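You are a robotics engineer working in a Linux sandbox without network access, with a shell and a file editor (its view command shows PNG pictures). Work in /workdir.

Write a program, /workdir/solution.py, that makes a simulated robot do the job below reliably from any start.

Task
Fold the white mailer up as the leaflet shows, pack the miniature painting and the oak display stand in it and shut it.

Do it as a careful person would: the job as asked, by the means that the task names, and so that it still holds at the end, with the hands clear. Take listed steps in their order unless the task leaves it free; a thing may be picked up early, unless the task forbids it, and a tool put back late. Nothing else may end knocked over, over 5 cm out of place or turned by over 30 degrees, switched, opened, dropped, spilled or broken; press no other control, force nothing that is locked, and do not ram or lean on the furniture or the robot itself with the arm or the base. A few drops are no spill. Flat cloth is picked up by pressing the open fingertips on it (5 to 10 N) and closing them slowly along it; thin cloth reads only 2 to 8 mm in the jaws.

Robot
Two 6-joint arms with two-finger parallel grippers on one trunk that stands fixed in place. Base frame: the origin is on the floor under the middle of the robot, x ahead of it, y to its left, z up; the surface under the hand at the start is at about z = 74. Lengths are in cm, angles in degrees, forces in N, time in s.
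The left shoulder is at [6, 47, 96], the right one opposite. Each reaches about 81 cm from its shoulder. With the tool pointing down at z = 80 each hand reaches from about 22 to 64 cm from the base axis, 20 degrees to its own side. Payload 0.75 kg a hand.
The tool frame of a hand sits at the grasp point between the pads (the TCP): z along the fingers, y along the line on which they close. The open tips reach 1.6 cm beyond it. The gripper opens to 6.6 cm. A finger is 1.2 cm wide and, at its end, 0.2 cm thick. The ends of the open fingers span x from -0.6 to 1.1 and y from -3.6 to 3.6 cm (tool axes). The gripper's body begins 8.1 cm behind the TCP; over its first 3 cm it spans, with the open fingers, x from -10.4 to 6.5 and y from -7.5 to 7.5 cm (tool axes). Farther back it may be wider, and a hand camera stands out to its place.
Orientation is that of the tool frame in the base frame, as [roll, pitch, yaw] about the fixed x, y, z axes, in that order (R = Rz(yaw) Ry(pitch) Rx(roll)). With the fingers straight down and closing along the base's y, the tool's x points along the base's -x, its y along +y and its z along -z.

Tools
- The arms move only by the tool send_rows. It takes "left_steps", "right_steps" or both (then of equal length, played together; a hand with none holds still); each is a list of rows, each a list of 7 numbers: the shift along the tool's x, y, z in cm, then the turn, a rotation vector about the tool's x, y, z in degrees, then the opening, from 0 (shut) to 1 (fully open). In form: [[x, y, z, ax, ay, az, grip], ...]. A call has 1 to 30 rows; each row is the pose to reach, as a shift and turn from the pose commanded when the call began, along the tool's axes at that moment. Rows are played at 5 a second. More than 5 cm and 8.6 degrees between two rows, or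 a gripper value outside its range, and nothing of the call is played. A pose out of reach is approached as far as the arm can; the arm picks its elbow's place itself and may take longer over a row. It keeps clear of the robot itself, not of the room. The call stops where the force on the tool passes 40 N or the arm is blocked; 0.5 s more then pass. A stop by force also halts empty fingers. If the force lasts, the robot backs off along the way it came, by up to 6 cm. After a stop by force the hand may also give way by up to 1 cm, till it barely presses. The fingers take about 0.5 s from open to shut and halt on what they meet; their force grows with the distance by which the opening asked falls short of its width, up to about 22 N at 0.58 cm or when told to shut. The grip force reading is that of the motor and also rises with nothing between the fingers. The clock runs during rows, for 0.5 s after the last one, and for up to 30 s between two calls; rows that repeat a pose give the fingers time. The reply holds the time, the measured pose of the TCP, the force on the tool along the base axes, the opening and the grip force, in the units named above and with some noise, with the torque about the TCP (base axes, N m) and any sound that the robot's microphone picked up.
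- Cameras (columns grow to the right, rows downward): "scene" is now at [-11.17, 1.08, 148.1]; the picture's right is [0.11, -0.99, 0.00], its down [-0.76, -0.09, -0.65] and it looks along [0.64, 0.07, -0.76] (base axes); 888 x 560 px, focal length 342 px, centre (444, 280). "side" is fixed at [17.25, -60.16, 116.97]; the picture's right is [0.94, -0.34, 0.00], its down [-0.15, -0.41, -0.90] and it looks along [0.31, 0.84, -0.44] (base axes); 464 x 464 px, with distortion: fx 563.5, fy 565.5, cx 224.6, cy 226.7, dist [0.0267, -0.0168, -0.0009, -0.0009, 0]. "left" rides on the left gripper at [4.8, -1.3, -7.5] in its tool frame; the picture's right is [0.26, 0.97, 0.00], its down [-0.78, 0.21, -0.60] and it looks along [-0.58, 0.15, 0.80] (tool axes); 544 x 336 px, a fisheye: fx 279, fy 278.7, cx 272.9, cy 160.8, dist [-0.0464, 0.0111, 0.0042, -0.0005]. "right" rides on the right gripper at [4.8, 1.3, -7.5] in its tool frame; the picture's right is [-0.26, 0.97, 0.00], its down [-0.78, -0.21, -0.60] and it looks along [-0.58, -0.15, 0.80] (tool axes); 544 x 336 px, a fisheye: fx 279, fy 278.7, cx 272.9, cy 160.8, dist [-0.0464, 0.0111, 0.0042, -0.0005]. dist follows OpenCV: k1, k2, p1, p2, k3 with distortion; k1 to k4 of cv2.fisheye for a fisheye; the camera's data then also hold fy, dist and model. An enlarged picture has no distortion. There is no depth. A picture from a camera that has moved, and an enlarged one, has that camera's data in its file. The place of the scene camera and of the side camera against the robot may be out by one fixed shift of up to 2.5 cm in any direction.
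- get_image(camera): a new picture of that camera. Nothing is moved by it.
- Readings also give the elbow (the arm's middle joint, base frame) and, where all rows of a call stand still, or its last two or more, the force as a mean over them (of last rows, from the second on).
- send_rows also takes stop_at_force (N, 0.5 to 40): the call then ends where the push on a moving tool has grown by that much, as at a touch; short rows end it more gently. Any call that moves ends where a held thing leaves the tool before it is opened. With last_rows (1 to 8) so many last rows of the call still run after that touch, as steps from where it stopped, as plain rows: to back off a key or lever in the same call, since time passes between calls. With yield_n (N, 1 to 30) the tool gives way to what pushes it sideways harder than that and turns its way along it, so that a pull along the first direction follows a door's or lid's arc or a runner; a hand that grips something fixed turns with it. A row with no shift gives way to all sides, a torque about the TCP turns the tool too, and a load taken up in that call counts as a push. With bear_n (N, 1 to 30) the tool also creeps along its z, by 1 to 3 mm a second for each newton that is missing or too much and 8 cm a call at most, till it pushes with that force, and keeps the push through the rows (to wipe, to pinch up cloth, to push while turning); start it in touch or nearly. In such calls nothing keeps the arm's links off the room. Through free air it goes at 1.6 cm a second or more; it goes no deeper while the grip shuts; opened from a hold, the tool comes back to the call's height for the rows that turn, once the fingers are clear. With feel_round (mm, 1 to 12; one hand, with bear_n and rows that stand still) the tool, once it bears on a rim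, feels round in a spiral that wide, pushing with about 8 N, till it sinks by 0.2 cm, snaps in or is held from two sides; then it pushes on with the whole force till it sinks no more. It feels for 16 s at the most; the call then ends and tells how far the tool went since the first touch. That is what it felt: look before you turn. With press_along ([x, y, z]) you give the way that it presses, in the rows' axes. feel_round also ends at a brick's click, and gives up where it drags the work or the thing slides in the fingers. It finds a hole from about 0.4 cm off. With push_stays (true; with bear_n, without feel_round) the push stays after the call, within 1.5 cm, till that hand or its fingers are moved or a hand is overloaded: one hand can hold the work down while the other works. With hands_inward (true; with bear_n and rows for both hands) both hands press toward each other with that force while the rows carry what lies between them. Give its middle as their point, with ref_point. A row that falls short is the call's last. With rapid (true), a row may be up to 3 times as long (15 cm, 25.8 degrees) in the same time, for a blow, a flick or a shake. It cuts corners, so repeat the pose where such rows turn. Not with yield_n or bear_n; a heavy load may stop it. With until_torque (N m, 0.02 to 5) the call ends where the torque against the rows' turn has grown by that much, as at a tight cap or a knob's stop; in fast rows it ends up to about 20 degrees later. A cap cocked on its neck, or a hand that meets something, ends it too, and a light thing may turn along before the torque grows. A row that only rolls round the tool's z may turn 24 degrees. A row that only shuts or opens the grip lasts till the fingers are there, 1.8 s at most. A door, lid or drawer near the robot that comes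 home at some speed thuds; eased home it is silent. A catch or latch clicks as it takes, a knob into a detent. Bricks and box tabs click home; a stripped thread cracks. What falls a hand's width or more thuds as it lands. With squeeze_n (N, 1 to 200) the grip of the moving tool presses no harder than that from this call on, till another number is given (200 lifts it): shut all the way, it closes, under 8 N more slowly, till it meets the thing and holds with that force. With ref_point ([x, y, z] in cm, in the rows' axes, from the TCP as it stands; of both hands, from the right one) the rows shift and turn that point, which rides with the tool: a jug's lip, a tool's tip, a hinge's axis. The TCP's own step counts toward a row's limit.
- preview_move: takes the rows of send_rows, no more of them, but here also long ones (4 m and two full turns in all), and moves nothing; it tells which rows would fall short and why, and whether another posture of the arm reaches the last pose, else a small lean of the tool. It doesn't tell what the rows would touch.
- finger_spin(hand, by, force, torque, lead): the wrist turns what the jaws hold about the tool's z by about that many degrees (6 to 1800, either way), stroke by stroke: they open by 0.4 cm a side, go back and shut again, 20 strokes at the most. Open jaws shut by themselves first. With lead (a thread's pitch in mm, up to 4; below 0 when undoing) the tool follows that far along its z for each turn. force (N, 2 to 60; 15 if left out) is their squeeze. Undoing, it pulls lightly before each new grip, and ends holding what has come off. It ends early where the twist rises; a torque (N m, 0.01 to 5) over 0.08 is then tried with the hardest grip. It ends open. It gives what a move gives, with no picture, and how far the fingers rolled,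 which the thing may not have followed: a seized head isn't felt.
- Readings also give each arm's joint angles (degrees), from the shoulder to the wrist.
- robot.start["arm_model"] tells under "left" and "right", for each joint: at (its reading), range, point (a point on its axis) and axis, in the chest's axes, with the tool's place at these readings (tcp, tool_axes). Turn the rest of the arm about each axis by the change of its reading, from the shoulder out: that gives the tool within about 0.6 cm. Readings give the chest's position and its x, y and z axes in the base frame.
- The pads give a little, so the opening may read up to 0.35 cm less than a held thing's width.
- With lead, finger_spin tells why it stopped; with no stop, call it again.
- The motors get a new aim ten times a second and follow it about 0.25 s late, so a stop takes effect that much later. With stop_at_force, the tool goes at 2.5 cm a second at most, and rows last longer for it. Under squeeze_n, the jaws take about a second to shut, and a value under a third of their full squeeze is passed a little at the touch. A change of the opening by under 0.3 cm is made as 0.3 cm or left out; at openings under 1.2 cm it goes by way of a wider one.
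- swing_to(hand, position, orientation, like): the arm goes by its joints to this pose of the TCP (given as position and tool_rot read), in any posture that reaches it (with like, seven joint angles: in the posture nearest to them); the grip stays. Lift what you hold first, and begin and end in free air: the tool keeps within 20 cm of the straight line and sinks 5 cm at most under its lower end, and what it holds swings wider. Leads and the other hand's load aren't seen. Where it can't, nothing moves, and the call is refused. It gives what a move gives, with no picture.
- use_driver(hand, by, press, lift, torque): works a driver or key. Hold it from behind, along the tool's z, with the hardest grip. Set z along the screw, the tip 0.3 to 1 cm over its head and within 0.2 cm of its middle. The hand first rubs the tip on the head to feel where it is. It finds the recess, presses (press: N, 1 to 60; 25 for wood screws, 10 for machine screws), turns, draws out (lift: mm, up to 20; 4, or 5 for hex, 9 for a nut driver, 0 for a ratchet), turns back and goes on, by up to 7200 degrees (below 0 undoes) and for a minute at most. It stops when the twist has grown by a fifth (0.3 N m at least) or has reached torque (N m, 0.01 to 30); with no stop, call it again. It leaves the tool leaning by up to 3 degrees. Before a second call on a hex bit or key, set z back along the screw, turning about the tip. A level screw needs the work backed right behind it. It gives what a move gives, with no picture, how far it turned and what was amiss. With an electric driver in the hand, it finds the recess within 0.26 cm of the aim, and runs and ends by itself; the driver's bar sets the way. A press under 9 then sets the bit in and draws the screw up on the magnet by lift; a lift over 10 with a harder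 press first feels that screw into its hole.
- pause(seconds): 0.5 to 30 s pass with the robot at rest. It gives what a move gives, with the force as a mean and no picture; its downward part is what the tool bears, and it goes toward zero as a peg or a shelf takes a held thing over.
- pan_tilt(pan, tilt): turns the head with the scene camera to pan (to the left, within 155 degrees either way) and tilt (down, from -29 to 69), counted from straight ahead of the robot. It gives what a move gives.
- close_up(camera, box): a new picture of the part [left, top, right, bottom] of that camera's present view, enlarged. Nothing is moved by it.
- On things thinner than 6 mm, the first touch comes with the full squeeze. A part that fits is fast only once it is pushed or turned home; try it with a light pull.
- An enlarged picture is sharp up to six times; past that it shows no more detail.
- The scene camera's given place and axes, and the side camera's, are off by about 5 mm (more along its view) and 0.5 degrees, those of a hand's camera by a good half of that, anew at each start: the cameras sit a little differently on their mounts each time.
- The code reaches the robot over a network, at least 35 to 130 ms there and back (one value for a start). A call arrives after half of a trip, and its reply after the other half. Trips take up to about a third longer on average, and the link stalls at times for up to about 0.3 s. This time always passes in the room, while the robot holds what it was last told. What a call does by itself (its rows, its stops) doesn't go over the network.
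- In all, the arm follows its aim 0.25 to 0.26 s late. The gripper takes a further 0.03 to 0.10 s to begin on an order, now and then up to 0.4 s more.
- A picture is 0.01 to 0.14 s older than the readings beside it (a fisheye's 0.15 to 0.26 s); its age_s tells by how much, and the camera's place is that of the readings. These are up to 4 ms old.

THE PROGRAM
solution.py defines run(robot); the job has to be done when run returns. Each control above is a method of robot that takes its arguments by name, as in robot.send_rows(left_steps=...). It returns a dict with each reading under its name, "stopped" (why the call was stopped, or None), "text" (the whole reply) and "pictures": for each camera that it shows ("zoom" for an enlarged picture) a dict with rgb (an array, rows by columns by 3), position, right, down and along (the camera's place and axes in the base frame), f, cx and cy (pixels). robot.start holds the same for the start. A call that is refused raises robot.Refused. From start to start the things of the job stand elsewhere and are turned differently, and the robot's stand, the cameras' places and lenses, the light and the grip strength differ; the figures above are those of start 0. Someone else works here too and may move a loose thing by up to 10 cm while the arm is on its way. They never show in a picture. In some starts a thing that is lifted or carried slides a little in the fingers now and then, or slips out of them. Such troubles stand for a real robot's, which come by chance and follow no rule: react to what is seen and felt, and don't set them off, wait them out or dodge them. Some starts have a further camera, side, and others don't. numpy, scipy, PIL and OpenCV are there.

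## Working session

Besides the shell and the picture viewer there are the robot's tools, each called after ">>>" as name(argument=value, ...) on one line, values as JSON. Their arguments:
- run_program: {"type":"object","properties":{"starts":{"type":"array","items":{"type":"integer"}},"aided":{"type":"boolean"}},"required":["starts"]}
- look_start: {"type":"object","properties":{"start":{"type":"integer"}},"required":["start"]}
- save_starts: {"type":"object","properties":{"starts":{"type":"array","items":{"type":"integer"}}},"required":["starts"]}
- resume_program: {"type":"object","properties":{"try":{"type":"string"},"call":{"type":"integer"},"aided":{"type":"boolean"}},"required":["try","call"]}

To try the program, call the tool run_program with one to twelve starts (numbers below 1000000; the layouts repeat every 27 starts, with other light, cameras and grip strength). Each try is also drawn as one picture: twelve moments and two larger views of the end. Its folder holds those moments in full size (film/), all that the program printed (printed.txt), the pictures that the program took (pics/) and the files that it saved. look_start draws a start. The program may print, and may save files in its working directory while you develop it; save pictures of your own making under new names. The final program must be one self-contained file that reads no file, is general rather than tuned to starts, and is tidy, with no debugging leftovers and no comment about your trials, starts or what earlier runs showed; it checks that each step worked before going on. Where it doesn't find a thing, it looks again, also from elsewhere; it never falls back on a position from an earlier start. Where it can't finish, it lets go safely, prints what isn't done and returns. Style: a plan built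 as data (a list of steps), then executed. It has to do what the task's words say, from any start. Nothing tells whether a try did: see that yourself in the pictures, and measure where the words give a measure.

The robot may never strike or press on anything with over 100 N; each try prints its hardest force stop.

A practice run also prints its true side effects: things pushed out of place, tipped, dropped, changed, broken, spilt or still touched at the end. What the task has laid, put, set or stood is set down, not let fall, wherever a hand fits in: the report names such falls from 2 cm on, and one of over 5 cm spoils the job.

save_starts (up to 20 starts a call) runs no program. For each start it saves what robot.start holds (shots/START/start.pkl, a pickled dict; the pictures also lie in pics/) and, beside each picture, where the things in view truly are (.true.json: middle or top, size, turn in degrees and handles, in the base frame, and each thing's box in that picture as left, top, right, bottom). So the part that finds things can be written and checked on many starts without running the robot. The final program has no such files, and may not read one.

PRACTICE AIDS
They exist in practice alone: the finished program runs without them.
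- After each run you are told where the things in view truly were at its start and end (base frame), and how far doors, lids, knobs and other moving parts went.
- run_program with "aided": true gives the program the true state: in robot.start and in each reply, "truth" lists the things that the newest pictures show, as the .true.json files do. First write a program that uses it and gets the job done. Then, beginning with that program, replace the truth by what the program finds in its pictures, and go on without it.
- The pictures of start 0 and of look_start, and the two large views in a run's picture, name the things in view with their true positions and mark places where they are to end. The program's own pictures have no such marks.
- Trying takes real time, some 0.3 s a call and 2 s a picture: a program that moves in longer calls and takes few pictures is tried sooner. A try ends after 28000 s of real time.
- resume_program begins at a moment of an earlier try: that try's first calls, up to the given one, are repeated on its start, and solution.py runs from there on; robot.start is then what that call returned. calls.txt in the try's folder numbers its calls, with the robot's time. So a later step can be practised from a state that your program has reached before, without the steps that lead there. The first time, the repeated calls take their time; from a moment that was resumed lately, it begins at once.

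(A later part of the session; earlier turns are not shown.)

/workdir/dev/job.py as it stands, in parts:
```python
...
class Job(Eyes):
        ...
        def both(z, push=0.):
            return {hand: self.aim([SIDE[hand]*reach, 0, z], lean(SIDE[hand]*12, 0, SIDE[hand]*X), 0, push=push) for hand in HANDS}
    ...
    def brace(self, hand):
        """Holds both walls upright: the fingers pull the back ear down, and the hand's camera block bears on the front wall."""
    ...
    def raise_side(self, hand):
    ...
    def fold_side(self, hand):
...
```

```bash
cd /workdir; cat dev/e8.py dev/run.py dev/dbg.py dev/mk.sh
```

```text
def station(j, *to, **creases):
    j.drag(*to); j.aside(*HANDS); j.look('scene', **creases)
STEPS = [('begin', begin), ('park', lambda j: park(j, 'right', 'oak display stand', (48, -28))),
         ('drag', lambda j: station(j, 33., 1, -90)),
         ('sideL', lambda j: j.lift_side('left')), ('sideR', lambda j: j.lift_side('right')),
         ('drag2', lambda j: station(j, 33., 9, -65, **{'left inner': 10, 'right inner': 10})),
         ('wing', lambda j: j.lift_wing()),
         ('front', lambda j: (j.lift_front(), j.aside('left'), j.disturbed(0.5, 2), j.look('scene', front=10, **{'left wing': 8}))),
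         ('fork', lambda j: j.raise_back()),
         ('drag3', lambda j: station(j, 36.5, 4, -90)),
         ('backover', lambda j: j.fold_back()),
         ('earsR', lambda j: j.fold_ears('right')), ('earsL', lambda j: j.fold_ears('left')),
         ('square', lambda j: None), ('brace', lambda j: j.brace('right')),
         ('upL', lambda j: j.raise_side('left')), ('rollL', lambda j: j.fold_side('left')),
         ('letgo', lambda j: (j.unclamp('right'), rep(j, 'unclamped', 'right'), unbrace(j, 'right'))),
         ('upR', lambda j: j.raise_side('right')), ('rollR', lambda j: j.fold_side('right')),
         ('out', lambda j: (j.leave_side('right'), j.leave_side('left'), j.aside(*HANDS), j.disturbed(0.7, 3), j.look('scene', front=4, back=4, lid=4))),
         ]
def unbrace(j, hand):
    a = j.arms[hand].aim; j.move({hand: [replace(a, at=a.at+j.axes@[0, -2.3, 0.5]), replace(a, at=a.at+j.axes@[0, -2.6, 8])]}); rep(j, 'off', hand)
def off_top(j, hand):
    a = replace(j.arms[hand].aim, push=np.zeros(3), bite=0.)
    j.move({hand: [a, replace(a, gap=OPEN, at=a.at+j.axes@[SIDE[hand]*0.5, 0, 0.3]), replace(a, gap=OPEN, at=a.at+j.axes@[SIDE[hand]*6, 0, 3]), replace(a, gap=OPEN, at=a.at+j.axes@[SIDE[hand]*7, -3, 9])]}); rep(j, 'off', hand)

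def run(robot):
    j = Job(robot); done = restore(j) if 'SAVED' in globals() else None
    names = [n for n, _ in STEPS]
    try:
        for name, step in STEPS[names.index(done)+1 if done else 0:]:
            print('==', name); step(j); j.last = robot.pause(seconds=0.5); mark(j, name)
            robot.get_image(camera='scene'); r = robot.pause(seconds=0.5); print('  ', brief(r)); b = thing(r, 'white mailer')
            if b and np.hypot(b['centre'][0]-j.state['x'], b['centre'][1]-j.state['y']) > 1.5: raise Failed('lost')
    except Failed as e:
        print('FAILED', e); zoom(j, j.origin+[0, 0, 4], 22)
    finally: pickle.dump(TRACE, open('trace.pkl', 'wb'))
def sync(j):
    j.robot.get_image(camera='scene'); j.state.update(true_state(j.robot.pause(seconds=0.5)))
def begin(j):
    j.state = true_state(j.robot.start); j.state['x'] += 1; j.state['y'] -= 1; j.find_mounts()
    for h in HANDS: j.rise(h, height=20)
    j.aside(*HANDS); j.calibrate()
def park(j, hand, name, to):
    t = thing(j.robot.start, name); P = np.array([*t['centre'][:2], TABLE]); yaw = (t['yaw']+90) % 180-90; R = rot('z', yaw)@frame(-UP, [-1, 0, 0])
    j.travel({hand: Aim(P+8*UP, R)}); j.act({hand: Aim(P+0.7*UP, R)}); j.act({hand: Aim(P+0.7*UP, R, 4.2, bite=1)}, squeeze_n=12, hold=3); j.rise(hand, height=5)
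    R = frame(-UP, [-1, 0, 0]); P = np.array([*to, TABLE])
    j.act({hand: [Aim(P+5*UP, R, 4.2, bite=1), Aim(P+0.7*UP, R, 4.2, bite=1)]}); j.act({hand: Aim(P+0.7*UP, R)}, hold=1); j.rise(hand)

# ---- debugging aids
import pickle
np.set_printoptions(precision=2, suppress=True, linewidth=200)
SHORT = {'left': 'L', 'right': 'R', 'front': 'f', 'back': 'b', 'ear': 'E', 'wall': '', 'outer': 'out', 'inner': 'in', 'top': 'top', 'lid': 'lid', 'wing': 'W', 'tuck': 'tuck', 'flap': ''}
def angles(reply):
    return {''.join(SHORT[w] for w in t['name'].split()[2:]): t['now'] for t in reply.get('truth', []) if 'now' in t}
def thing(reply, name):
    return next((t for t in reply.get('truth', []) if t['name'] == name), None)
def brief(reply, lim=0.9):
    b = thing(reply, 'white mailer')
    return (f"box {b['centre'][0]},{b['centre'][1]},{b['yaw']:.0f}"+(f" tilt{b['tilt']}" if b['tilt'] else '')+' ' if b else '')+' '.join(f'{k}={v:.0f}' for k, v in sorted(angles(reply).items()) if abs(v) > lim)
def true_state(reply):
    b = thing(reply, 'white mailer'); st = dict(x=b['centre'][0], y=b['centre'][1], yaw=b['yaw'])
    for t in reply.get('truth', []):
        if 'now' in t: st[t['name'][13:].replace('wall top', 'top').replace(' wall', '').replace('lid wing', 'wing').replace(' flap', '')] = t['now']
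    return st
def zoom(job, P, half):
    scene = job.robot.get_image(camera='scene')['pictures']['scene'] if not hasattr(job, '_scene') else job._scene; job._scene = scene
    d = np.array(P)-scene['position']; w = d@scene['along']
    u = scene['cx']+scene['f']*(d@scene['right'])/w; v = scene['cy']+scene['f']*(d@scene['down'])/w
    hw = half*scene['f']/w; hh = hw*560/888
    return job.robot.close_up(camera='scene', box=[int(u-hw), int(v-hh), int(u+hw), int(v+hh)])
TRACE = []
_send = Rig.send
def send(self, rows, **o):
    r = _send(self, rows, **o)
    TRACE.append(({h: a.command for h, a in self.arms.items()}, {k: v for k, v in self.last.items() if k not in ('pictures', 'text')}))
    notes = [l for l in self.last['text'].split('\n') if not l.startswith(('left_', 'right_', 'time', 'chest', 'head', 'left joints', 'right joints')) and 'stops so far' not in l]
    if notes: print('  !', notes)
    return r
Rig.send = send
def rep(job, tag, *hands):
    out = []
    for h in hands:
        a = job.arms[h]; n = a.now(); B = job.axes
        out.append(f"{h[0]}: {B.T@(n.tip(a.aim.side)-job.origin)} miss{np.linalg.norm(n.tip(a.aim.side)-a.aim.at):.1f} gap {a.gap} g{job.last[h+'_gripper_force']:.0f} F{(B.T@a.force).round()}")
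    print(tag, *out, brief(job.last))

CKPT = {}
def mark(job, name):
    CKPT[round(job.last['time'], 1)] = (name, pickle.dumps({k: v for k, v in job.__dict__.items() if k not in ('robot', 'last', 'arms', '_scene', 'scene')}),
        pickle.dumps({h: {k: (v.__dict__ if k == 'aim' else v) for k, v in a.__dict__.items() if k != 'rig'} for h, a in job.arms.items()}))
    pickle.dump(CKPT, open('ckpt.pkl', 'wb'))
def restore(job):
    """Name of the step that was last done, when resumed."""
    if job.last['time'] < 0.05: return None
    t = min(SAVED, key=lambda k: abs(k-job.last['time'])); name, a, b = SAVED[t]; CKPT.update({k: v for k, v in SAVED.items() if k <= t})
    job.__dict__.update(pickle.loads(a))
    for h, d in pickle.loads(b).items(): job.arms[h].__dict__.update({**d, 'aim': Aim(**d['aim'])})
    for a in job.arms.values(): a.command = (*a.command[:2], (a.aim.gap-a.aim.bite)/OPEN if a.aim.gap > a.aim.bite else 0)
    print('resumed after', name, t, job.last['time']); return name
def seen(job, camera, error, creases, found):
    print('look', camera, error, np.array([job.state[k] for k in ('x', 'y', 'yaw')]), ' '.join(f"{k}={job.state[k]:.0f}~{found['error'][k]:.0f}" for k in creases), f"{found['on'].sum()}/{found['vis'].sum()}")
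#!/bin/sh
# mk.sh eN [RUN]: builds solution.py; with RUN embeds that run's checkpoints and lists their call numbers
cd /workdir; cat dev/core.py dev/vis.py dev/job.py dev/dbg.py dev/run.py dev/$1.py > solution.py
[ -n "$2" ] && python3 - $2 <<'P'
import sys,glob,pickle,base64,zlib
d=glob.glob(f'/workdir/runs/{int(sys.argv[1]):03d}_*')[0]; raw=open(d+'/ckpt.pkl','rb').read(); ck=pickle.loads(raw)
open('/workdir/solution.py','a').write(f"\nimport base64, zlib\nSAVED = pickle.loads(zlib.decompress(base64.b64decode({base64.b64encode(zlib.compress(raw))!r})))\n")
calls=[l.split() for l in open(d+'/calls.txt') if l[0].isdigit()]
print(d.split('/')[-1], '; '.join(f"{v[0]}@{min(calls,key=lambda c:abs(float(c[1])-t))[0]}" for t,v in list(ck.items())[-8:]))
P
python3 -m py_compile solution.py
```

```bash
cd /workdir
cp dev/job.py dev/job_ctx8.py; sh dev/mk.sh e8 52; cat runs/052_start4/printed.txt | cut -c1-260; ls runs/052_start4 runs/052_start4/pics runs/052_start4/film
```

```text
052_start4 square@227; brace@237; upL@247; rollL@257; letgo@262; upR@272; rollR@283; out@292
resumed after square 630.5 630.5
== brace
near r: [8.81 1.25 1.77] miss0.2 gap 3.0 g0 F[13. -8.  6.] box 36.9,4.0,-86 LbE=81 LfE=82 RbE=85 RfE=89 Rin=23 b=83 f=73
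in r: [8.58 3.62 2.02] miss0.5 gap 3.0 g0 F[ 14. -10.   7.] box 36.9,4.0,-86 LbE=81 LfE=82 RbE=85 RfE=89 Rin=23 b=83 f=88
pinch r: [9.16 4.2  2.  ] miss0.4 gap 0.2 g25 F[12. -7.  7.] box 37.1,4.2,-84 LbE=81 LfE=82 RbE=93 RfE=89 Rin=23 b=81 f=89
pulled r: [9.18 4.15 1.87] miss0.7 gap 0.22 g25 F[ 7. -2.  6.] box 37.1,4.2,-84 LbE=81 LfE=82 RbE=93 RfE=89 Rin=23 b=83 f=90
alone r: [8.95 4.03 1.82] miss0.6 gap 0.2 g25 F[ 5. -1.  4.] box 37.0,4.4,-84 LfE=82 LlidW=14 RbE=92 RfE=89 Rin=23 b=84 f=90 lid=1
   box 36.8,4.5,-84 LfE=82 LlidW=14 RbE=92 RfE=89 Rin=23 b=84 f=90 lid=1
== upL
up 0 l: [-19.51  -1.72   3.85] miss0.2 gap 0.0 g21 F[-3. -2. -9.] box 36.7,4.6,-84 LbE=81 LfE=82 Lin=39 Lout=4 Ltop=7 RbE=92 RfE=89 Rin=23 b=84
up 3 l: [-16.06  -1.67   7.19] miss0.2 gap 0.0 g21 F[-4. -1. -8.] box 36.7,4.6,-83 LbE=81 LfE=82 Lin=52 LlidW=14 Lout=20 Ltop=13 RbE=92 RfE=89 b=84
up 6 l: [-11.68  -1.56   9.67] miss0.3 gap 0.0 g21 F[-9. -7.  2.] box 36.6,4.6,-83 LbE=82 LfE=87 Lin=52 LlidW=14 Lout=50 Ltop=12 RbE=93 RfE=89 b=84
up 9 l: [-6.35 -1.4   9.74] miss0.4 gap 0.0 g21 F[-10.  -6.   4.] box 36.5,4.5,-82 LbE=88 LfE=89 Lin=48 LlidW=14 Lout=84 Ltop=10 RbE=93 RfE=89 b=84
off l: [-21.    -1.76   7.48] miss0.2 gap 0.0 g20 F[ 6. 10. -9.] box 36.5,4.5,-82 Lin=27 Lout=39 Ltop=1 RbE=93 RfE=89 Rin=23 b=84 f=90 lid=1
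   box 36.5,4.6,-82 Lin=27 Lout=39 Ltop=1 RbE=93 RfE=89 Rin=23 b=84 f=90 lid=1
== rollL
side 13 l: [-6.62 -1.17  6.38] miss0.3 gap 4.19 g0 F[-11.  -6.   5.] box 36.4,4.5,-82 LbE=90 LfE=90 Lin=51 LlidW=14 Lout=90 Ltop=51 RbE=94 RfE=90 b=84
side 16 l: [-6.39 -1.24  4.64] miss0.3 gap 3.53 g0 F[-9. -5.  6.] box 36.4,4.5,-82 LbE=89 LfE=89 Lin=53 LlidW=14 Lout=86 Ltop=77 RbE=93 RfE=90 b=84
side 19 l: [-6.54 -1.05  3.02] miss0.3 gap 3.25 g0 F[-8. -5.  6.] box 36.4,4.6,-82 LbE=89 LfE=89 Lin=58 Lout=88 Ltop=90 RbE=93 RfE=90 b=84 f=90
side 22 l: [-6.42 -0.98  1.58] miss0.3 gap 3.25 g0 F[-10.  -4.   6.] box 36.4,4.6,-82 LbE=90 LfE=89 Lin=66 Lout=89 Ltop=90 RbE=93 RfE=89 b=84 f=90
squeeze l: [-9.21 -0.91  1.53] miss0.4 gap 0.9 g16 F[14.  5.  0.] box 36.4,4.7,-83 LbE=90 LfE=90 Lin=110 Lout=90 Ltop=70 RbE=92 RfE=89 Rin=23 b=84
down l: [-9.2  -0.89  1.47] miss0.5 gap 0.87 g18 F[-14.  -8.  23.] box 36.4,4.7,-83 LbE=90 LfE=90 Lin=106 Lout=90 Ltop=74 RbE=92 RfE=89 Rin=23 b=84
   box 36.4,4.7,-83 LbE=90 LfE=90 Lin=102 Lout=90 Ltop=79 RbE=92 RfE=89 Rin=23 b=84
== letgo
  ! ['heard: click, click']
unclamped r: [8.67 3.59 1.78] miss0.5 gap 3.0 g0 F[-4.  3. -1.] box 36.4,4.7,-83 LbE=90 LfE=90 Lin=101 Lout=90 Ltop=80 RbE=85 RfE=89 Rin=23 b=84
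off r: [9.02 1.34 9.51] miss0.3 gap 3.0 g0 F[  3.   0. -10.] box 36.4,4.7,-83 LbE=90 LfE=90 Lin=101 LlidW=14 Lout=90 Ltop=80 RbE=85 RfE=89 b=87 f=90 lid=1
   box 36.4,4.7,-83 LbE=90 LfE=90 Lin=101 LlidW=14 Lout=90 Ltop=80 RbE=85 RfE=89 b=87 f=90 lid=1
== upR
up 0 r: [19.2  -1.82  3.99] miss0.2 gap 0.0 g17 F[ 5. -2. -9.] box 36.5,4.6,-83 LbE=90 LfE=90 Lin=101 LlidW=14 Lout=90 Ltop=80 RfE=89 Rin=42 Rout=3 Rtop=8 b=87 f=90
up 3 r: [15.85 -1.5   7.48] miss0.4 gap 0.0 g18 F[ 2. -0. -9.] box 36.5,4.6,-83 LbE=90 LfE=90 Lin=101 LlidW=14 Lout=90 Ltop=80 RfE=89 Rin=49 Rout=24 Rtop=12 b=87 f=90
up 6 r: [11.53 -1.34  9.75] miss0.5 gap 0.0 g17 F[ 10. -10.   6.] box 36.4,4.6,-83 LbE=90 LfE=90 Lin=101 Lout=90 Ltop=80 RbE=85 RfE=89 Rin=48 Rout=54 Rtop=11 f=90
up 9 r: [ 6.23 -1.64  9.91] miss0.4 gap 0.0 g18 F[ 12. -10.   4.] box 36.4,4.6,-83 LbE=90 LfE=90 Lin=101 Lout=90 Ltop=80 RbE=90 RfE=90 Rin=38 Rout=90 Rtop=7 f=90
off r: [21.16 -1.94  7.53] miss0.2 gap 0.0 g17 F[-7. 12. -8.] box 36.4,4.6,-83 LbE=90 LfE=90 Lin=101 LlidW=14 Lout=90 Ltop=80 Rin=24 Rout=43 Rtop=1 b=87 f=90
   box 36.4,4.6,-83 LbE=90 LfE=90 Lin=101 LlidW=14 Lout=90 Ltop=80 Rin=24 Rout=43 Rtop=1 b=87 f=90
== rollR
side 13 r: [ 6.39 -1.28  6.47] miss0.5 gap 4.06 g0 F[ 14. -10.   5.] box 36.4,4.6,-84 LbE=90 LfE=90 Lin=101 Lout=90 Ltop=80 RbE=90 RfE=90 Rin=51 Rout=90 Rtop=45 f=90
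side 16 r: [ 6.24 -1.38  4.6 ] miss0.5 gap 3.6 g1 F[13. -8.  5.] box 36.4,4.6,-84 LbE=90 LfE=90 Lin=101 Lout=90 Ltop=80 RbE=89 RfE=89 Rin=51 Rout=88 Rtop=76 f=90
side 19 r: [ 6.49 -1.13  3.08] miss0.2 gap 3.11 g1 F[15. -8.  6.] box 36.4,4.6,-84 LbE=90 LfE=90 Lin=101 Lout=90 Ltop=80 RbE=90 RfE=90 Rin=51 Rout=90 Rtop=95 f=90
side 22 r: [ 6.38 -0.88  1.82] miss0.4 gap 3.19 g2 F[16. -9.  8.] box 36.4,4.6,-84 LbE=90 LfE=90 Lin=101 LlidW=14 Lout=90 Ltop=80 RbE=89 RfE=89 Rin=55 Rout=89 Rtop=98 f=90
squeeze r: [ 8.61 -1.04  1.75] miss0.5 gap 1.97 g18 F[-8.  4. -1.] box 36.3,4.5,-84 LbE=90 LfE=90 Lin=101 LlidW=14 Lout=90 Ltop=80 RbE=89 RfE=90 Rin=82 Rout=89 Rtop=84 f=90
squeeze r: [ 9.12 -1.03  1.83] miss0.3 gap 0.88 g15 F[-11.   8.  -8.] box 36.3,4.5,-84 LbE=90 LfE=90 Lin=101 LlidW=14 Lout=90 Ltop=80 RbE=90 RfE=90 Rin=109 Rout=90 Rtop=71 f=90
down r: [ 9.06 -0.9   1.73] miss0.5 gap 0.85 g20 F[ 26. -17.  24.] box 36.4,4.5,-84 LbE=90 LfE=90 Lin=101 LlidW=14 Lout=90 Ltop=80 RbE=90 RfE=90 Rin=103 Rout=90 Rtop=77 f=90
   box 36.4,4.5,-84 LbE=90 LfE=90 Lin=101 LlidW=14 Lout=90 Ltop=80 RbE=90 RfE=90 Rin=101 Rout=90 Rtop=80 f=90
== out
open r: [ 8.78 -0.7   1.75] miss0.6 gap 2.46 g0 F[-13.   8.  -8.] box 36.4,4.5,-84 LbE=90 LfE=90 Lin=101 LlidW=14 Lout=90 Ltop=80 RbE=90 RfE=90 Rin=100 Rout=90 Rtop=80 f=90
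out r: [10.91 -4.88 11.02] miss0.4 gap 6.59 g0 F[-15.   9.  -5.] box 36.4,4.5,-84 LbE=90 LfE=90 Lin=101 LlidW=14 Lout=90 Ltop=80 RfE=90 Rin=100 Rout=90 Rtop=80 b=88 f=90
open l: [-9.38 -0.96  1.17] miss0.6 gap 2.46 g0 F[ 0.  2. -8.] box 36.4,4.5,-84 LbE=90 LfE=90 Lin=100 LlidW=14 Lout=90 Ltop=79 RfE=90 Rin=100 Rout=90 Rtop=80 f=90
out l: [-11.08  -4.9   10.82] miss0.4 gap 6.59 g0 F[12.  6. -6.] box 36.4,4.5,-84 LbE=90 LfE=90 Lin=100 LlidW=14 Lout=90 Ltop=79 RbE=90 RfE=90 Rin=100 Rout=90 Rtop=80
look scene [ 0.27  0.01  0.    0.01  0.   -0.07] [ 36.67   4.94 -84.3 ] front=91~1 back=90~1 lid=-1~1 140/221
   box 36.4,4.5,-84 LbE=90 LfE=90 Lin=100 LlidW=14 Lout=90 Ltop=79 Rout=90 Rtop=80
runs/052_start4:
calls.txt
ckpt.pkl
film
film.png
pics
printed.txt
solution.py
trace.pkl

runs/052_start4/film:
00_629s.png
01_631s.png
02_650s.png
03_650s.png
04_669s.png
05_686s.png
06_691s.png
07_709s.png
08_727s.png
09_727s.png
10_738s.png
11_740s.png

runs/052_start4/pics:
277_scene.json
277_scene.png
287_scene.json
287_scene.png
297_scene.json
297_scene.png
307_scene.json
307_scene.png
312_scene.json
312_scene.png
322_scene.json
322_scene.png
333_scene.json
333_scene.png
340_zoom.json
340_zoom.png
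342_scene.json
342_scene.png
```

```bash
cd /workdir; cat dev/mock.py dev/opt.py dev/sheet.py dev/tools.py; cat tmp/t9.py | head -40
```

```text
"""mock.py [start] [first step]: runs solution.py on an ideal arm; prints reach, joint margins and clearances per step."""
import sys, pickle, numpy as np
G = {'__name__': 'sol'}; exec(open('/workdir/solution.py').read(), G); G.pop('SAVED', None); globals().update({k: v for k, v in G.items() if not k.startswith('__')})
def boxpts(x, y, b, d=1.0):
    g = np.stack(np.meshgrid(*[np.linspace(u, v, max(2, int(abs(v-u)/d)+1)) for u, v in (x, y, b)]), -1).reshape(-1, 3); g[:, 2] = 1.62-g[:, 2]; return g
def body(h, gap):
    f = []
    for b in np.arange(2., 8.9, 0.5):
        c = min(b, 5.7)
        for s in (-1, 1): f += [(x, s*(gap/2+y), 1.62-b) for x in np.linspace(-0.19-0.32*c, 0.85+0.19*c, 4) for y in (0.08*c, 0.1+0.45*c)]
    return dict(finger=np.array(f), rail=boxpts((-3.2, 3.2), (-7.5, 7.5), (8.8, 11.8)), d405=boxpts((-10.4, -3), (-2.5, 2.5), (11, 15.5)),
                cam=boxpts((3, 6.5), (-3, .5) if h == 'left' else (-.5, 3), (9, 11)), wrist=boxpts((-2.8, 2.8), (-2.8, 2.8), (11.8, 24), 1.4))
def panel_dist(P, state, names, pl):
    best = (99, names[0])
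    for n, (R, p) in pl.items():
        if n not in names: continue
        b = (P-p)@R; poly = OUTLINES[n].astype(np.float32); dd = np.hypot(b[:, 2], np.linalg.norm(np.maximum(0, np.maximum(poly.min(0)-b[:, :2], b[:, :2]-poly.max(0))), axis=1)); near = np.argsort(dd)[:12]; near = near[dd[near] < 2]
        for v in b[near]:
            d = np.hypot(max(0, -cv2.pointPolygonTest(poly, (float(v[0]), float(v[1])), True)), v[2])-0.15
            if d < best[0]: best = (d, n)
    return best
class Mock:
    Refused = Exception
    def __init__(s, st):
        s.start = st; s.t = 0; s.pose = {h: (np.array(st[h+'_position']), rpy(st[h+'_tool_rot'])) for h in HANDS}; s.gap = dict.fromkeys(HANDS, 6.6)
        s.q = {h: np.delete(np.array(st[h+'_joint angles'], float), 2) for h in HANDS}; s.worst = {}; s.job = None
    def reply(s):
        r = dict(time=s.t, stopped=None, text='', pictures={})
        for h in HANDS:
            r.update({h+'_position': s.pose[h][0], h+'_tool_rot': Rot.from_matrix(s.pose[h][1]).as_euler('xyz', degrees=True), h+'_finger_gap': s.gap[h], h+'_joint angles': np.insert(s.q[h], 2, 0), h+'_contact_force': [0, 0, 0], h+'_gripper_force': 5})
        return r
    def note(s, key, v, what=''):
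        if v < s.worst.get(key, (1e9,))[0]: s.worst[key] = (v, f'{what}@{s.job.axes.T@(s.pose[s.h][0]+s.pose[s.h][1]@TIP-s.job.origin).round(0)}'.replace(' ', '') if 0 else f'{what}@'+','.join(f'{c:.0f}' for c in s.job.axes.T@(s.pose[s.h][0]+s.pose[s.h][1]@TIP-s.job.origin)))
    def check(s, hands):
        pl = placed(s.job.state); hands = HANDS
        pts = {h: {k: v@s.pose[h][1].T+s.pose[h][0] for k, v in body(h, s.gap[h]).items()} for h in HANDS}
        for h in HANDS:
            j = chain(h, s.q[h])[2]; line = np.concatenate([np.linspace(j[1], j[2], 12), np.linspace(j[2], j[3], 14)])
            pts[h]['arm'] = (line[:, None]+3.5*np.array([[1, 0, 0], [-1, 0, 0], [0, 1, 0], [0, -1, 0], [0, 0, 1], [0, 0, -1]])).reshape(-1, 3)[24:]
        for h in hands:
            s.h = h; q = s.q[h]; m = np.minimum(q-LOW, HIGH-q); s.note(h[0]+' limit', m.min(), f'j{m.argmin()}'); s.note(h[0]+' q4', abs(q[4]))
            s.note(h[0]+' stretch', 60.6-np.linalg.norm(chain(h, q)[2][3]-SHOULDER[h]))
            for k, P in pts[h].items():
                if k != 'finger': s.note(h[0]+' table', P[:, 2].min()-74, k)
                s.note(h[0]+' plate', np.hypot(np.maximum(P[:, 0]-17, 0), np.maximum(P[:, 2]-83.3, 0)).min(), k)
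                s.note(h[0]+' counter', np.hypot(np.maximum(P[:, 1]+38, 0), np.maximum(P[:, 2]-91, 0)).min(), k)
                s.note(h[0]+' leaflet', 62-P[:, 0].max(), k)
                for n in PANELS:
                    d, n = panel_dist(P, s.job.state, [n], pl); s.note(h[0]+' '+n.replace(' ', '_')+(' fcard' if k == 'finger' else ' card'), d, k)
        from scipy.spatial import cKDTree
        A, B = (np.concatenate(list(pts[h].values())) for h in HANDS); s.note('hands', cKDTree(A).query(B)[0].min())
    def send_rows(s, left_steps=None, right_steps=None, **o):
        st = {h: (r, *s.pose[h]) for h, r in (('left', left_steps), ('right', right_steps)) if r}
        n = len(next(iter(st.values()))[0])
        for i in range(n):
            for h, (r, p, R) in st.items():
                s.pose[h] = (p+R@r[i][:3], R@turn(r[i][3:6])); s.q[h] = ik(h, *s.pose[h], s.q[h]); s.gap[h] = s.job.arms[h].aim.gap if 0 else max(r[i][6]*6.6, 0)
            keep = dict(s.job.state)
            for h in st:
                tip = s.pose[h][0]+s.pose[h][1]@TIP; a = min(NOTED[h], key=lambda a: np.linalg.norm(a.tip()-tip))
                if a.note and np.linalg.norm(a.tip()-tip) < 0.5: s.job.state.update({k: max(v, keep.get(k, 0)) if PANELS[k][0] else v for k, v in a.note.items()})
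            if s.on and (i % 2 or i == n-1): s.check(list(st))
            s.job.state = keep
        s.t += n*0.2+0.5; return s.reply()
    def get_image(s, camera): return s.start
    def pause(s, seconds): s.t += seconds; return s.reply()
st = pickle.load(open(f'/workdir/shots/{sys.argv[1]}/start.pkl', 'rb'))
import json; st['truth'] = json.load(open(f'/workdir/shots/{sys.argv[1]}/pics/000_scene.true.json'))
if isinstance(st['truth'], dict): st['truth'] = next(v for v in st['truth'].values() if isinstance(v, list))
G['SAG'][:] = 0; G['LAG'][:] = 0; G['STIFF'][:] = 1e9
for k in ('rep', 'zoom', 'sync'): G[k] = lambda *a, **k: None
J = G['Job']; J.look = J.find_mounts = lambda *a, **k: None; J.disturbed = J.look; G['Rig'].send = G['_send']
NOTED = {}; _rows = G['Arm'].rows
def rows(self, aims): NOTED[self.name] = aims; return _rows(self, aims)
G['Arm'].rows = rows
m = Mock(st); j = m.job = J(m); m.on = False; LIM = {'limit': 8, 'q4': 15, 'stretch': 4.5, 'table': 1.2, 'plate': 1.5, 'counter': 2, 'leaflet': 2, 'card': 0.9, 'fcard': 0.1, 'hands': 2.5}
MOVING = G.get('MOVING', {})
for name, step in G['STEPS']:
    m.on = m.on or len(sys.argv) < 3 or name == sys.argv[2]; m.worst = {}; m.moving = MOVING.get(name, ())
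    try: step(j)
    except Failed as e:
        import traceback; print('FAILED', name, e, [f'{f.name}:{f.lineno}' for f in traceback.extract_tb(e.__traceback__)][1:-1]); break
    finally:
        if m.on: print(f'{name} t={m.t:.0f}:', '; '.join(f'{k} {v:.1f} {w}' for k, (v, w) in m.worst.items() if v < LIM[k.split()[-1]]))
"""Fast clearance scores and a small optimiser for hand poses. exec this; j is a Job on an ideal arm."""
import sys, pickle, numpy as np
G = {'__name__': 'sol'}; exec(''.join(open(f'/workdir/dev/{n}.py').read() for n in ('core', 'vis', 'job', 'dbg')), G); globals().update({k: v for k, v in G.items() if not k.startswith('__')})
from scipy.spatial import cKDTree, ConvexHull
class _R:
    start = pickle.load(open('/workdir/shots/4/start.pkl', 'rb'))
    def get_image(s, camera): return s.start
j = Job(_R())
def shell(x, y, b, d=1.1):
    ax = [np.linspace(u, v, max(2, int(abs(v-u)/d)+2)) for u, v in (x, y, b)]; idx = np.stack(np.meshgrid(*[np.arange(len(a)) for a in ax], indexing='ij'), -1).reshape(-1, 3)
    idx = idx[((idx == 0) | (idx == [len(a)-1 for a in ax])).any(1)]; g = np.column_stack([a[i] for a, i in zip(ax, idx.T)]); g[:, 2] = 1.62-g[:, 2]; return g
BODY = {h: dict(rail=shell((-3.2, 3.2), (-7.5, 7.5), (8.8, 11.8)), d405=shell((-10.4, -3), (-2.5, 2.5), (11, 15.5), 1.4), cam=shell((3, 6.5), (-3, .5) if h == 'left' else (-.5, 3), (9, 11)),
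                wrist=shell((-2.8, 2.8), (-2.8, 2.8), (11.8, 24), 1.9)) for h in HANDS}
_F = np.array([(x, s, s*y, 1.62-b) for b in np.arange(0, 8.9, 0.4) for c in [min(b, 5.7)] for s in (-1, 1) for x in np.linspace(-0.19-0.32*c, 0.85+0.19*c, 3) for y in (0.08*c, 0.1+0.45*c)])
def cloud(h, aim, q):
    p = aim.tip()-aim.R@TIP; parts = dict(finger=np.column_stack([_F[:, 0], _F[:, 1]*aim.gap/2+_F[:, 2], _F[:, 3]]), **BODY[h]); parts = {k: v@aim.R.T+p for k, v in parts.items()}
    if q is not None:
        jt = chain(h, q)[2]; line = np.concatenate([np.linspace(jt[1], jt[2], 8)[4:], np.linspace(jt[2], jt[3], 10)])
        parts['arm'] = (line[:, None]+3.5*np.array([[1, 0, 0], [-1, 0, 0], [0, 1, 0], [0, -1, 0], [0, 0, 1], [0, 0, -1]])).reshape(-1, 3)
    return np.concatenate(list(parts.values())), np.concatenate([[k]*len(v) for k, v in parts.items()])
HULL = {n: ConvexHull(o).equations for n, o in OUTLINES.items()}
NEED = dict(limit=10, q4=18, stretch=3.5, table=1.5, plate=2.5, counter=2.5, leaflet=2, card=1.5, fcard=0.5, hands=3.)
def margins(h, aim, state, other=None, touch=(), stand=()):
    """name: (clearance, needed, part)"""
    q = j.arms[h].solve(aim); out = {}
    d = np.linalg.norm(aim.tip()-aim.R@TIP-HAND*aim.R[:, 2]-SHOULDER[h]); out['stretch'] = (60.6-d, NEED['stretch'], '')
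    if q is not None:
        m = np.minimum(q-LOW, HIGH-q); out['limit'] = (m.min(), NEED['limit'], f'j{m.argmin()}'); out['q4'] = (q[4], NEED['q4'], '')
    P, part = cloud(h, aim, q); fing = part == 'finger'
    def put(name, dist, need, mask=None):
        if mask is not None: dist = np.where(mask, dist, 99)
        i = dist.argmin(); out[name] = (dist[i], need, part[i])
    put('table', P[:, 2]-74, NEED['table'], ~fing)
    for name, a, b in (('plate', P[:, 0]-17, P[:, 2]-83.3), ('counter', P[:, 1]+38, P[:, 2]-91)):
        put(name, np.hypot(np.maximum(a, 0), np.maximum(b, 0))+np.minimum(np.maximum(a, b), 0), NEED[name])
    put('leaflet', 62-P[:, 0], NEED['leaflet'])
    for n, (R, p) in placed(state).items():
        b = (P-p)@R; side = (b[:, :2]@HULL[n][:, :2].T+HULL[n][:, 2]).max(1); dist = np.hypot(np.maximum(side, 0), b[:, 2])-0.15
        for k in ('rail', 'd405', 'cam', 'wrist', 'finger'):        # a part that passes through a panel
            m = (part == k) & (side < 0) & (np.abs(b[:, 2]) < 2.5)
            if m.any() and b[m, 2].min() < 0 < b[m, 2].max() and not (k == 'finger' and aim.gap > 0.5):
                i = np.nonzero(m)[0][np.abs(b[m, 2]).argmin()]; dist[i] = -min(-b[m, 2].min(), b[m, 2].max(), -side[m].min())
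        put(n, dist, NEED['card'], ~fing)
        if n not in touch: put(n+'/f', dist, NEED['fcard'], fing)
    if other is not None: put('hands', other.query(P, distance_upper_bound=6)[0].clip(0, 6), NEED['hands'])
    return out
def tree(h, aim): return cKDTree(cloud(h, aim, j.arms[h].solve(aim))[0])
def cost(out): return sum(max(0, 1-v/need)**2*(3 if k.endswith('/f') and 0 else 1) for k, (v, need, _) in out.items())
def path_cost(h, aims, other=None, touch=(), states=({},)):
    qs = [q for q in (j.arms[h].solve(a) for a in aims) if q is not None]
    return 1e-4*np.sum(np.maximum(np.abs(np.diff(qs, axis=0))-35, 0)**2)*(len(qs) > 1)+sum(cost(margins(h, a, {**j.state, **s, **(a.note or {})}, other, touch)) for a in aims for s in states)/len(aims)
def show(h, aims, other=None, touch=(), states=({},)):
    for a in aims:
        q = j.arms[h].solve(a); worst = {}
        for s in states:
            for k, v in margins(h, a, {**j.state, **s, **(a.note or {})}, other, touch).items():
                if v[0] < v[1]*0.8 and v[0] < worst.get(k, (99,))[0]: worst[k] = v
        print(' '.join(f'{v:.0f}' for v in (a.note or {}).values()), (j.axes.T@(a.at-j.origin)).round(1), None if q is None else q.round(), '; '.join(f'{k} {v:.1f} {w}' for k, (v, _, w) in worst.items()))
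def cem(f, x0, sigma, n=24, iters=25, seed=0):
    rng = np.random.default_rng(seed); x = np.array(x0, float); s = np.ones(len(x))*sigma; best = (f(x), x.copy())
    for _ in range(iters):
        xs = np.vstack([x+s*rng.standard_normal((n, len(x))), best[1]]); c = np.array([f(v) for v in xs[:-1]]+[best[0]]); top = np.argsort(c)[:n//4]
        best = (c[top[0]], xs[top[0]]); s = 0.7*s+0.3*np.sqrt(((xs[top]-x)**2).mean(0)); x = xs[top].mean(0)
    return best

def spot_R(keys, angle):
    at = np.interp(angle, [k[0] for k in keys], range(len(keys))); i = min(int(at), len(keys)-2); (_, a, A), (_, b, B) = keys[i:i+2]
    return np.array(a)+(at-i)*(np.array(b)-a), A@turn((at-i)*rotvec(A.T@B))
"""sheet.py RUN [pattern] [cols] [width] [slice] : contact sheet of a run's pictures -> tmp/a.png"""
import sys, glob, cv2, numpy as np, os
run=glob.glob(f'/workdir/runs/{int(sys.argv[1]):03d}_*')[0]
pat=sys.argv[2] if len(sys.argv)>2 else 'zoom'
cols=int(sys.argv[3]) if len(sys.argv)>3 else 3
w=int(sys.argv[4]) if len(sys.argv)>4 else 500
fs=sorted(glob.glob(run+'/film/*.png')) if pat=='film' else sorted(f for p in pat.split(',') for f in glob.glob(f'{run}/pics/*{p}*.png') if not os.path.basename(f).startswith('000'))
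if len(sys.argv)>5:
    fs=eval('fs['+sys.argv[5]+']') if ':' in sys.argv[5] else [fs[int(i)] for i in sys.argv[5].split(',')]
ims=[]
for f in fs:
    im=cv2.resize(cv2.imread(f),(w,int(w*560/888)),interpolation=cv2.INTER_AREA)
    cv2.putText(im,os.path.basename(f)[:-4],(3,14),0,0.5,(0,0,255),1); ims.append(im)
while len(ims)%cols: ims.append(np.zeros_like(ims[0]))
cv2.imwrite('/workdir/tmp/a.png',np.vstack([np.hstack(ims[i:i+cols]) for i in range(0,len(ims),cols)]))
print(len(fs))
import json, glob, os
exec(open('/workdir/dev/core.py').read()); exec(open('/workdir/dev/vis.py').read())
def load(png):
    d = json.load(open(png[:-4]+'.json')); d['rgb'] = cv2.imread(png)[..., ::-1].copy(); return d
def draw(view, res, scale=2):
    im = cv2.resize(view.rgb[..., ::-1], None, fx=scale, fy=scale, interpolation=cv2.INTER_CUBIC)
    for p, on, vis in zip(res['px'], res['on'], res['vis']):
        if vis: cv2.circle(im, tuple(int(v) for v in (p*scale-0.5)*16), 24, (0, 200, 0) if on else (0, 0, 255), -1, cv2.LINE_AA, 4)
    return im
exec(open('/workdir/dev/opt.py').read())
j.state=dict(x=36.9,y=4.1,yaw=-86,front=92,back=92,**{'left front ear':85,'left back ear':85,'right front ear':90,'right back ear':90,'left inner':24,'right inner':24,'left wing':14})
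for yaw in (-86,-90):
  j.state['yaw']=yaw
  for h in ('right','left'):
    s=SIDE[h]
    aims=[j.aim([s*8.99,2.64,1.75],pose(s,0,-lam,-90),0.3) for lam in (42,47,52)]
    show(h,aims,touch=(f'{h} back ear',))
```

View /workdir/runs/052_start4/pics/340_zoom.png

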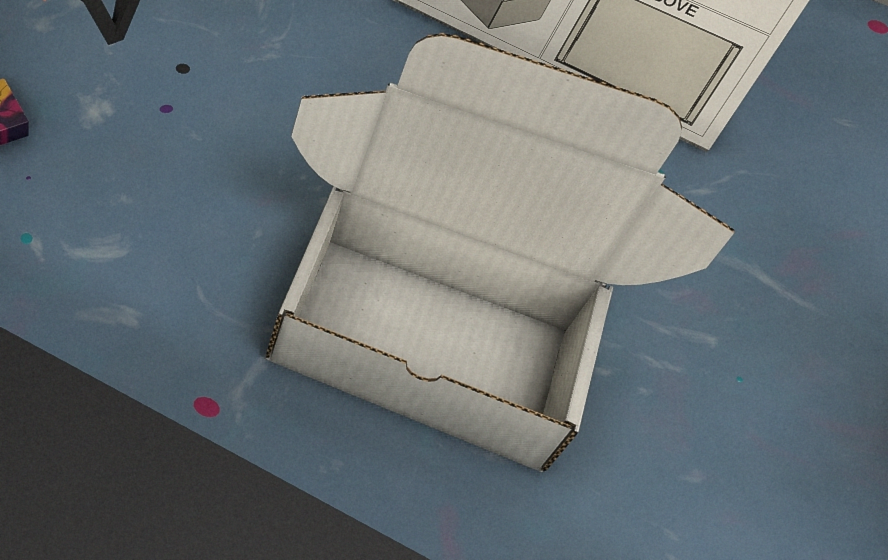

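```bash
cd /workdir; ls pics tmp start0/pics shots; cat shots/4/pics/000_scene.true.json | head -c 5000
```

```text
pics:

shots:
0
1
10
11
12
13
15
16
17
18
19
2
20
21
22
23
24
25
26
3
4
5
6
7
8
9

start0/pics:
000_left.json
000_left.png
000_right.json
000_right.png
000_scene.json
000_scene.png
000_side.json
000_side.png

tmp:
a.png
b.png
cal.pkl
ck31.pkl
kp.py
m0.png
m1.png
m2.png
mont.py
o1
o2
rect.png
rect.py
survey.pkl
sv.py
t1.py
t2.py
t3.py
t4.py
t5.py
t6.py
t7.py
t8.py
t9.py
{"time_s": 0.0, "things": [{"name": "white mailer", "centre": [36.2, 12.9, 74.1], "size": [18.6, 11.3, 0.3], "yaw": -126.0, "tilt": 0, "foot_top_z": [74.0, 74.3], "box": [492, 272, 573, 348]}, {"name": "miniature painting", "centre": [35.5, 42.6, 74.9], "size": [10.0, 5.0, 1.8], "yaw": -35.0, "tilt": 0, "foot_top_z": [74.0, 75.8], "box": [404, 243, 446, 272]}, {"name": "white mailer inside", "top": [36.5, 12.7, 74.3], "size": [14.2, 8.6], "yaw": -126.0}, {"name": "oak display stand", "centre": [43.8, -13.6, 74.8], "size": [7.0, 4.2, 1.7], "yaw": -30.0, "tilt": 0, "foot_top_z": [74.0, 75.7], "box": [634, 319, 673, 350]}, {"name": "white mailer right wall top", "centre": [27.1, 0.2, 74.1], "moves": "turns", "axis": [-0.81, 0.58, 0.0], "pivot": [27.3, 0.5, 74.1], "now": 0.0, "shut_open": [90.0, 0.0], "box": [545, 354, 589, 374]}, {"name": "white mailer right outer wall", "centre": [29.0, 2.9, 74.1], "moves": "turns", "axis": [-0.81, 0.58, 0.0], "pivot": [30.8, 5.3, 74.1], "now": -0.0, "shut_open": [90.0, 0.0], "box": [529, 331, 589, 373]}, {"name": "white mailer right inner wall", "centre": [25.2, -2.4, 74.1], "handles": [[24.0, -4.1, 74.1]], "moves": "turns", "axis": [-0.81, 0.58, 0.0], "pivot": [26.9, 0.0, 74.1], "now": 0.0, "shut_open": [90.0, 0.0], "box": [546, 356, 604, 392]}, {"name": "white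 mailer right back ear", "centre": [36.4, -1.4, 74.1], "handles": [[34.9, -2.7, 74.1]], "moves": "turns", "axis": [-0.81, 0.58, 0.0], "pivot": [38.0, 0.5, 74.1], "now": 0.0, "shut_open": [90.0, 0.0], "box": [573, 322, 601, 348]}, {"name": "white mailer right front ear", "centre": [22.6, 8.5, 74.1], "handles": [[21.8, 6.7, 74.1]], "moves": "turns", "axis": [-0.81, 0.58, 0.0], "pivot": [23.9, 10.6, 74.1], "now": -0.0, "shut_open": [90.0, 0.0], "box": [509, 348, 539, 370]}, {"name": "white mailer right lid wing", "centre": [44.1, -5.5, 74.1], "handles": [[43.8, -7.8, 74.1]], "moves": "turns", "axis": [-0.81, 0.58, 0.0], "pivot": [45.1, -3.6, 74.1], "now": 0.0, "shut_open": [90.0, 0.0], "box": [592, 305, 635, 329]}, {"name": "white mailer back wall", "centre": [43.2, 7.9, 74.1], "moves": "turns", "axis": [-0.58, -0.81, 0.0], "pivot": [40.8, 9.6, 74.1], "now": -0.0, "shut_open": [90.0, 0.0], "box": [531, 266, 593, 330]}, {"name": "white mailer front wall", "centre": [29.2, 17.9, 74.1], "moves": "turns", "axis": [0.58, 0.81, 0.0], "pivot": [31.6, 16.2, 74.1], "now": 0.0, "shut_open": [90.0, 0.0], "box": [470, 286, 529, 355]}, {"name": "white mailer lid", "centre": [50.1, 3.0, 74.1], "moves": "turns", "axis": [-0.58, -0.81, 0.0], "pivot": [45.6, 6.2, 74.1], "now": -0.0, "shut_open": [90.0, 0.0], "box": [553, 256, 629, 319]}, {"name": "white mailer left front ear", "centre": [36.0, 27.2, 74.1], "handles": [[37.5, 28.5, 74.1]], "moves": "turns", "axis": [0.81, -0.58, 0.0], "pivot": [34.4, 25.3, 74.1], "now": -0.0, "shut_open": [90.0, 0.0], "box": [467, 272, 491, 293]}, {"name": "white mailer left inner wall", "centre": [47.2, 28.2, 74.1], "handles": [[48.4, 29.9, 74.1]], "moves": "turns", "axis": [0.81, -0.58, 0.0], "pivot": [45.5, 25.8, 74.1], "now": 0.0, "shut_open": [90.0, 0.0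], "box": [473, 240, 517, 266]}, {"name": "white mailer left wall top", "centre": [45.3, 25.6, 74.1], "moves": "turns", "axis": [0.81, -0.58, 0.0], "pivot": [45.1, 25.3, 74.1], "now": 0.0, "shut_open": [90.0, 0.0], "box": [481, 254, 518, 268]}]}
```

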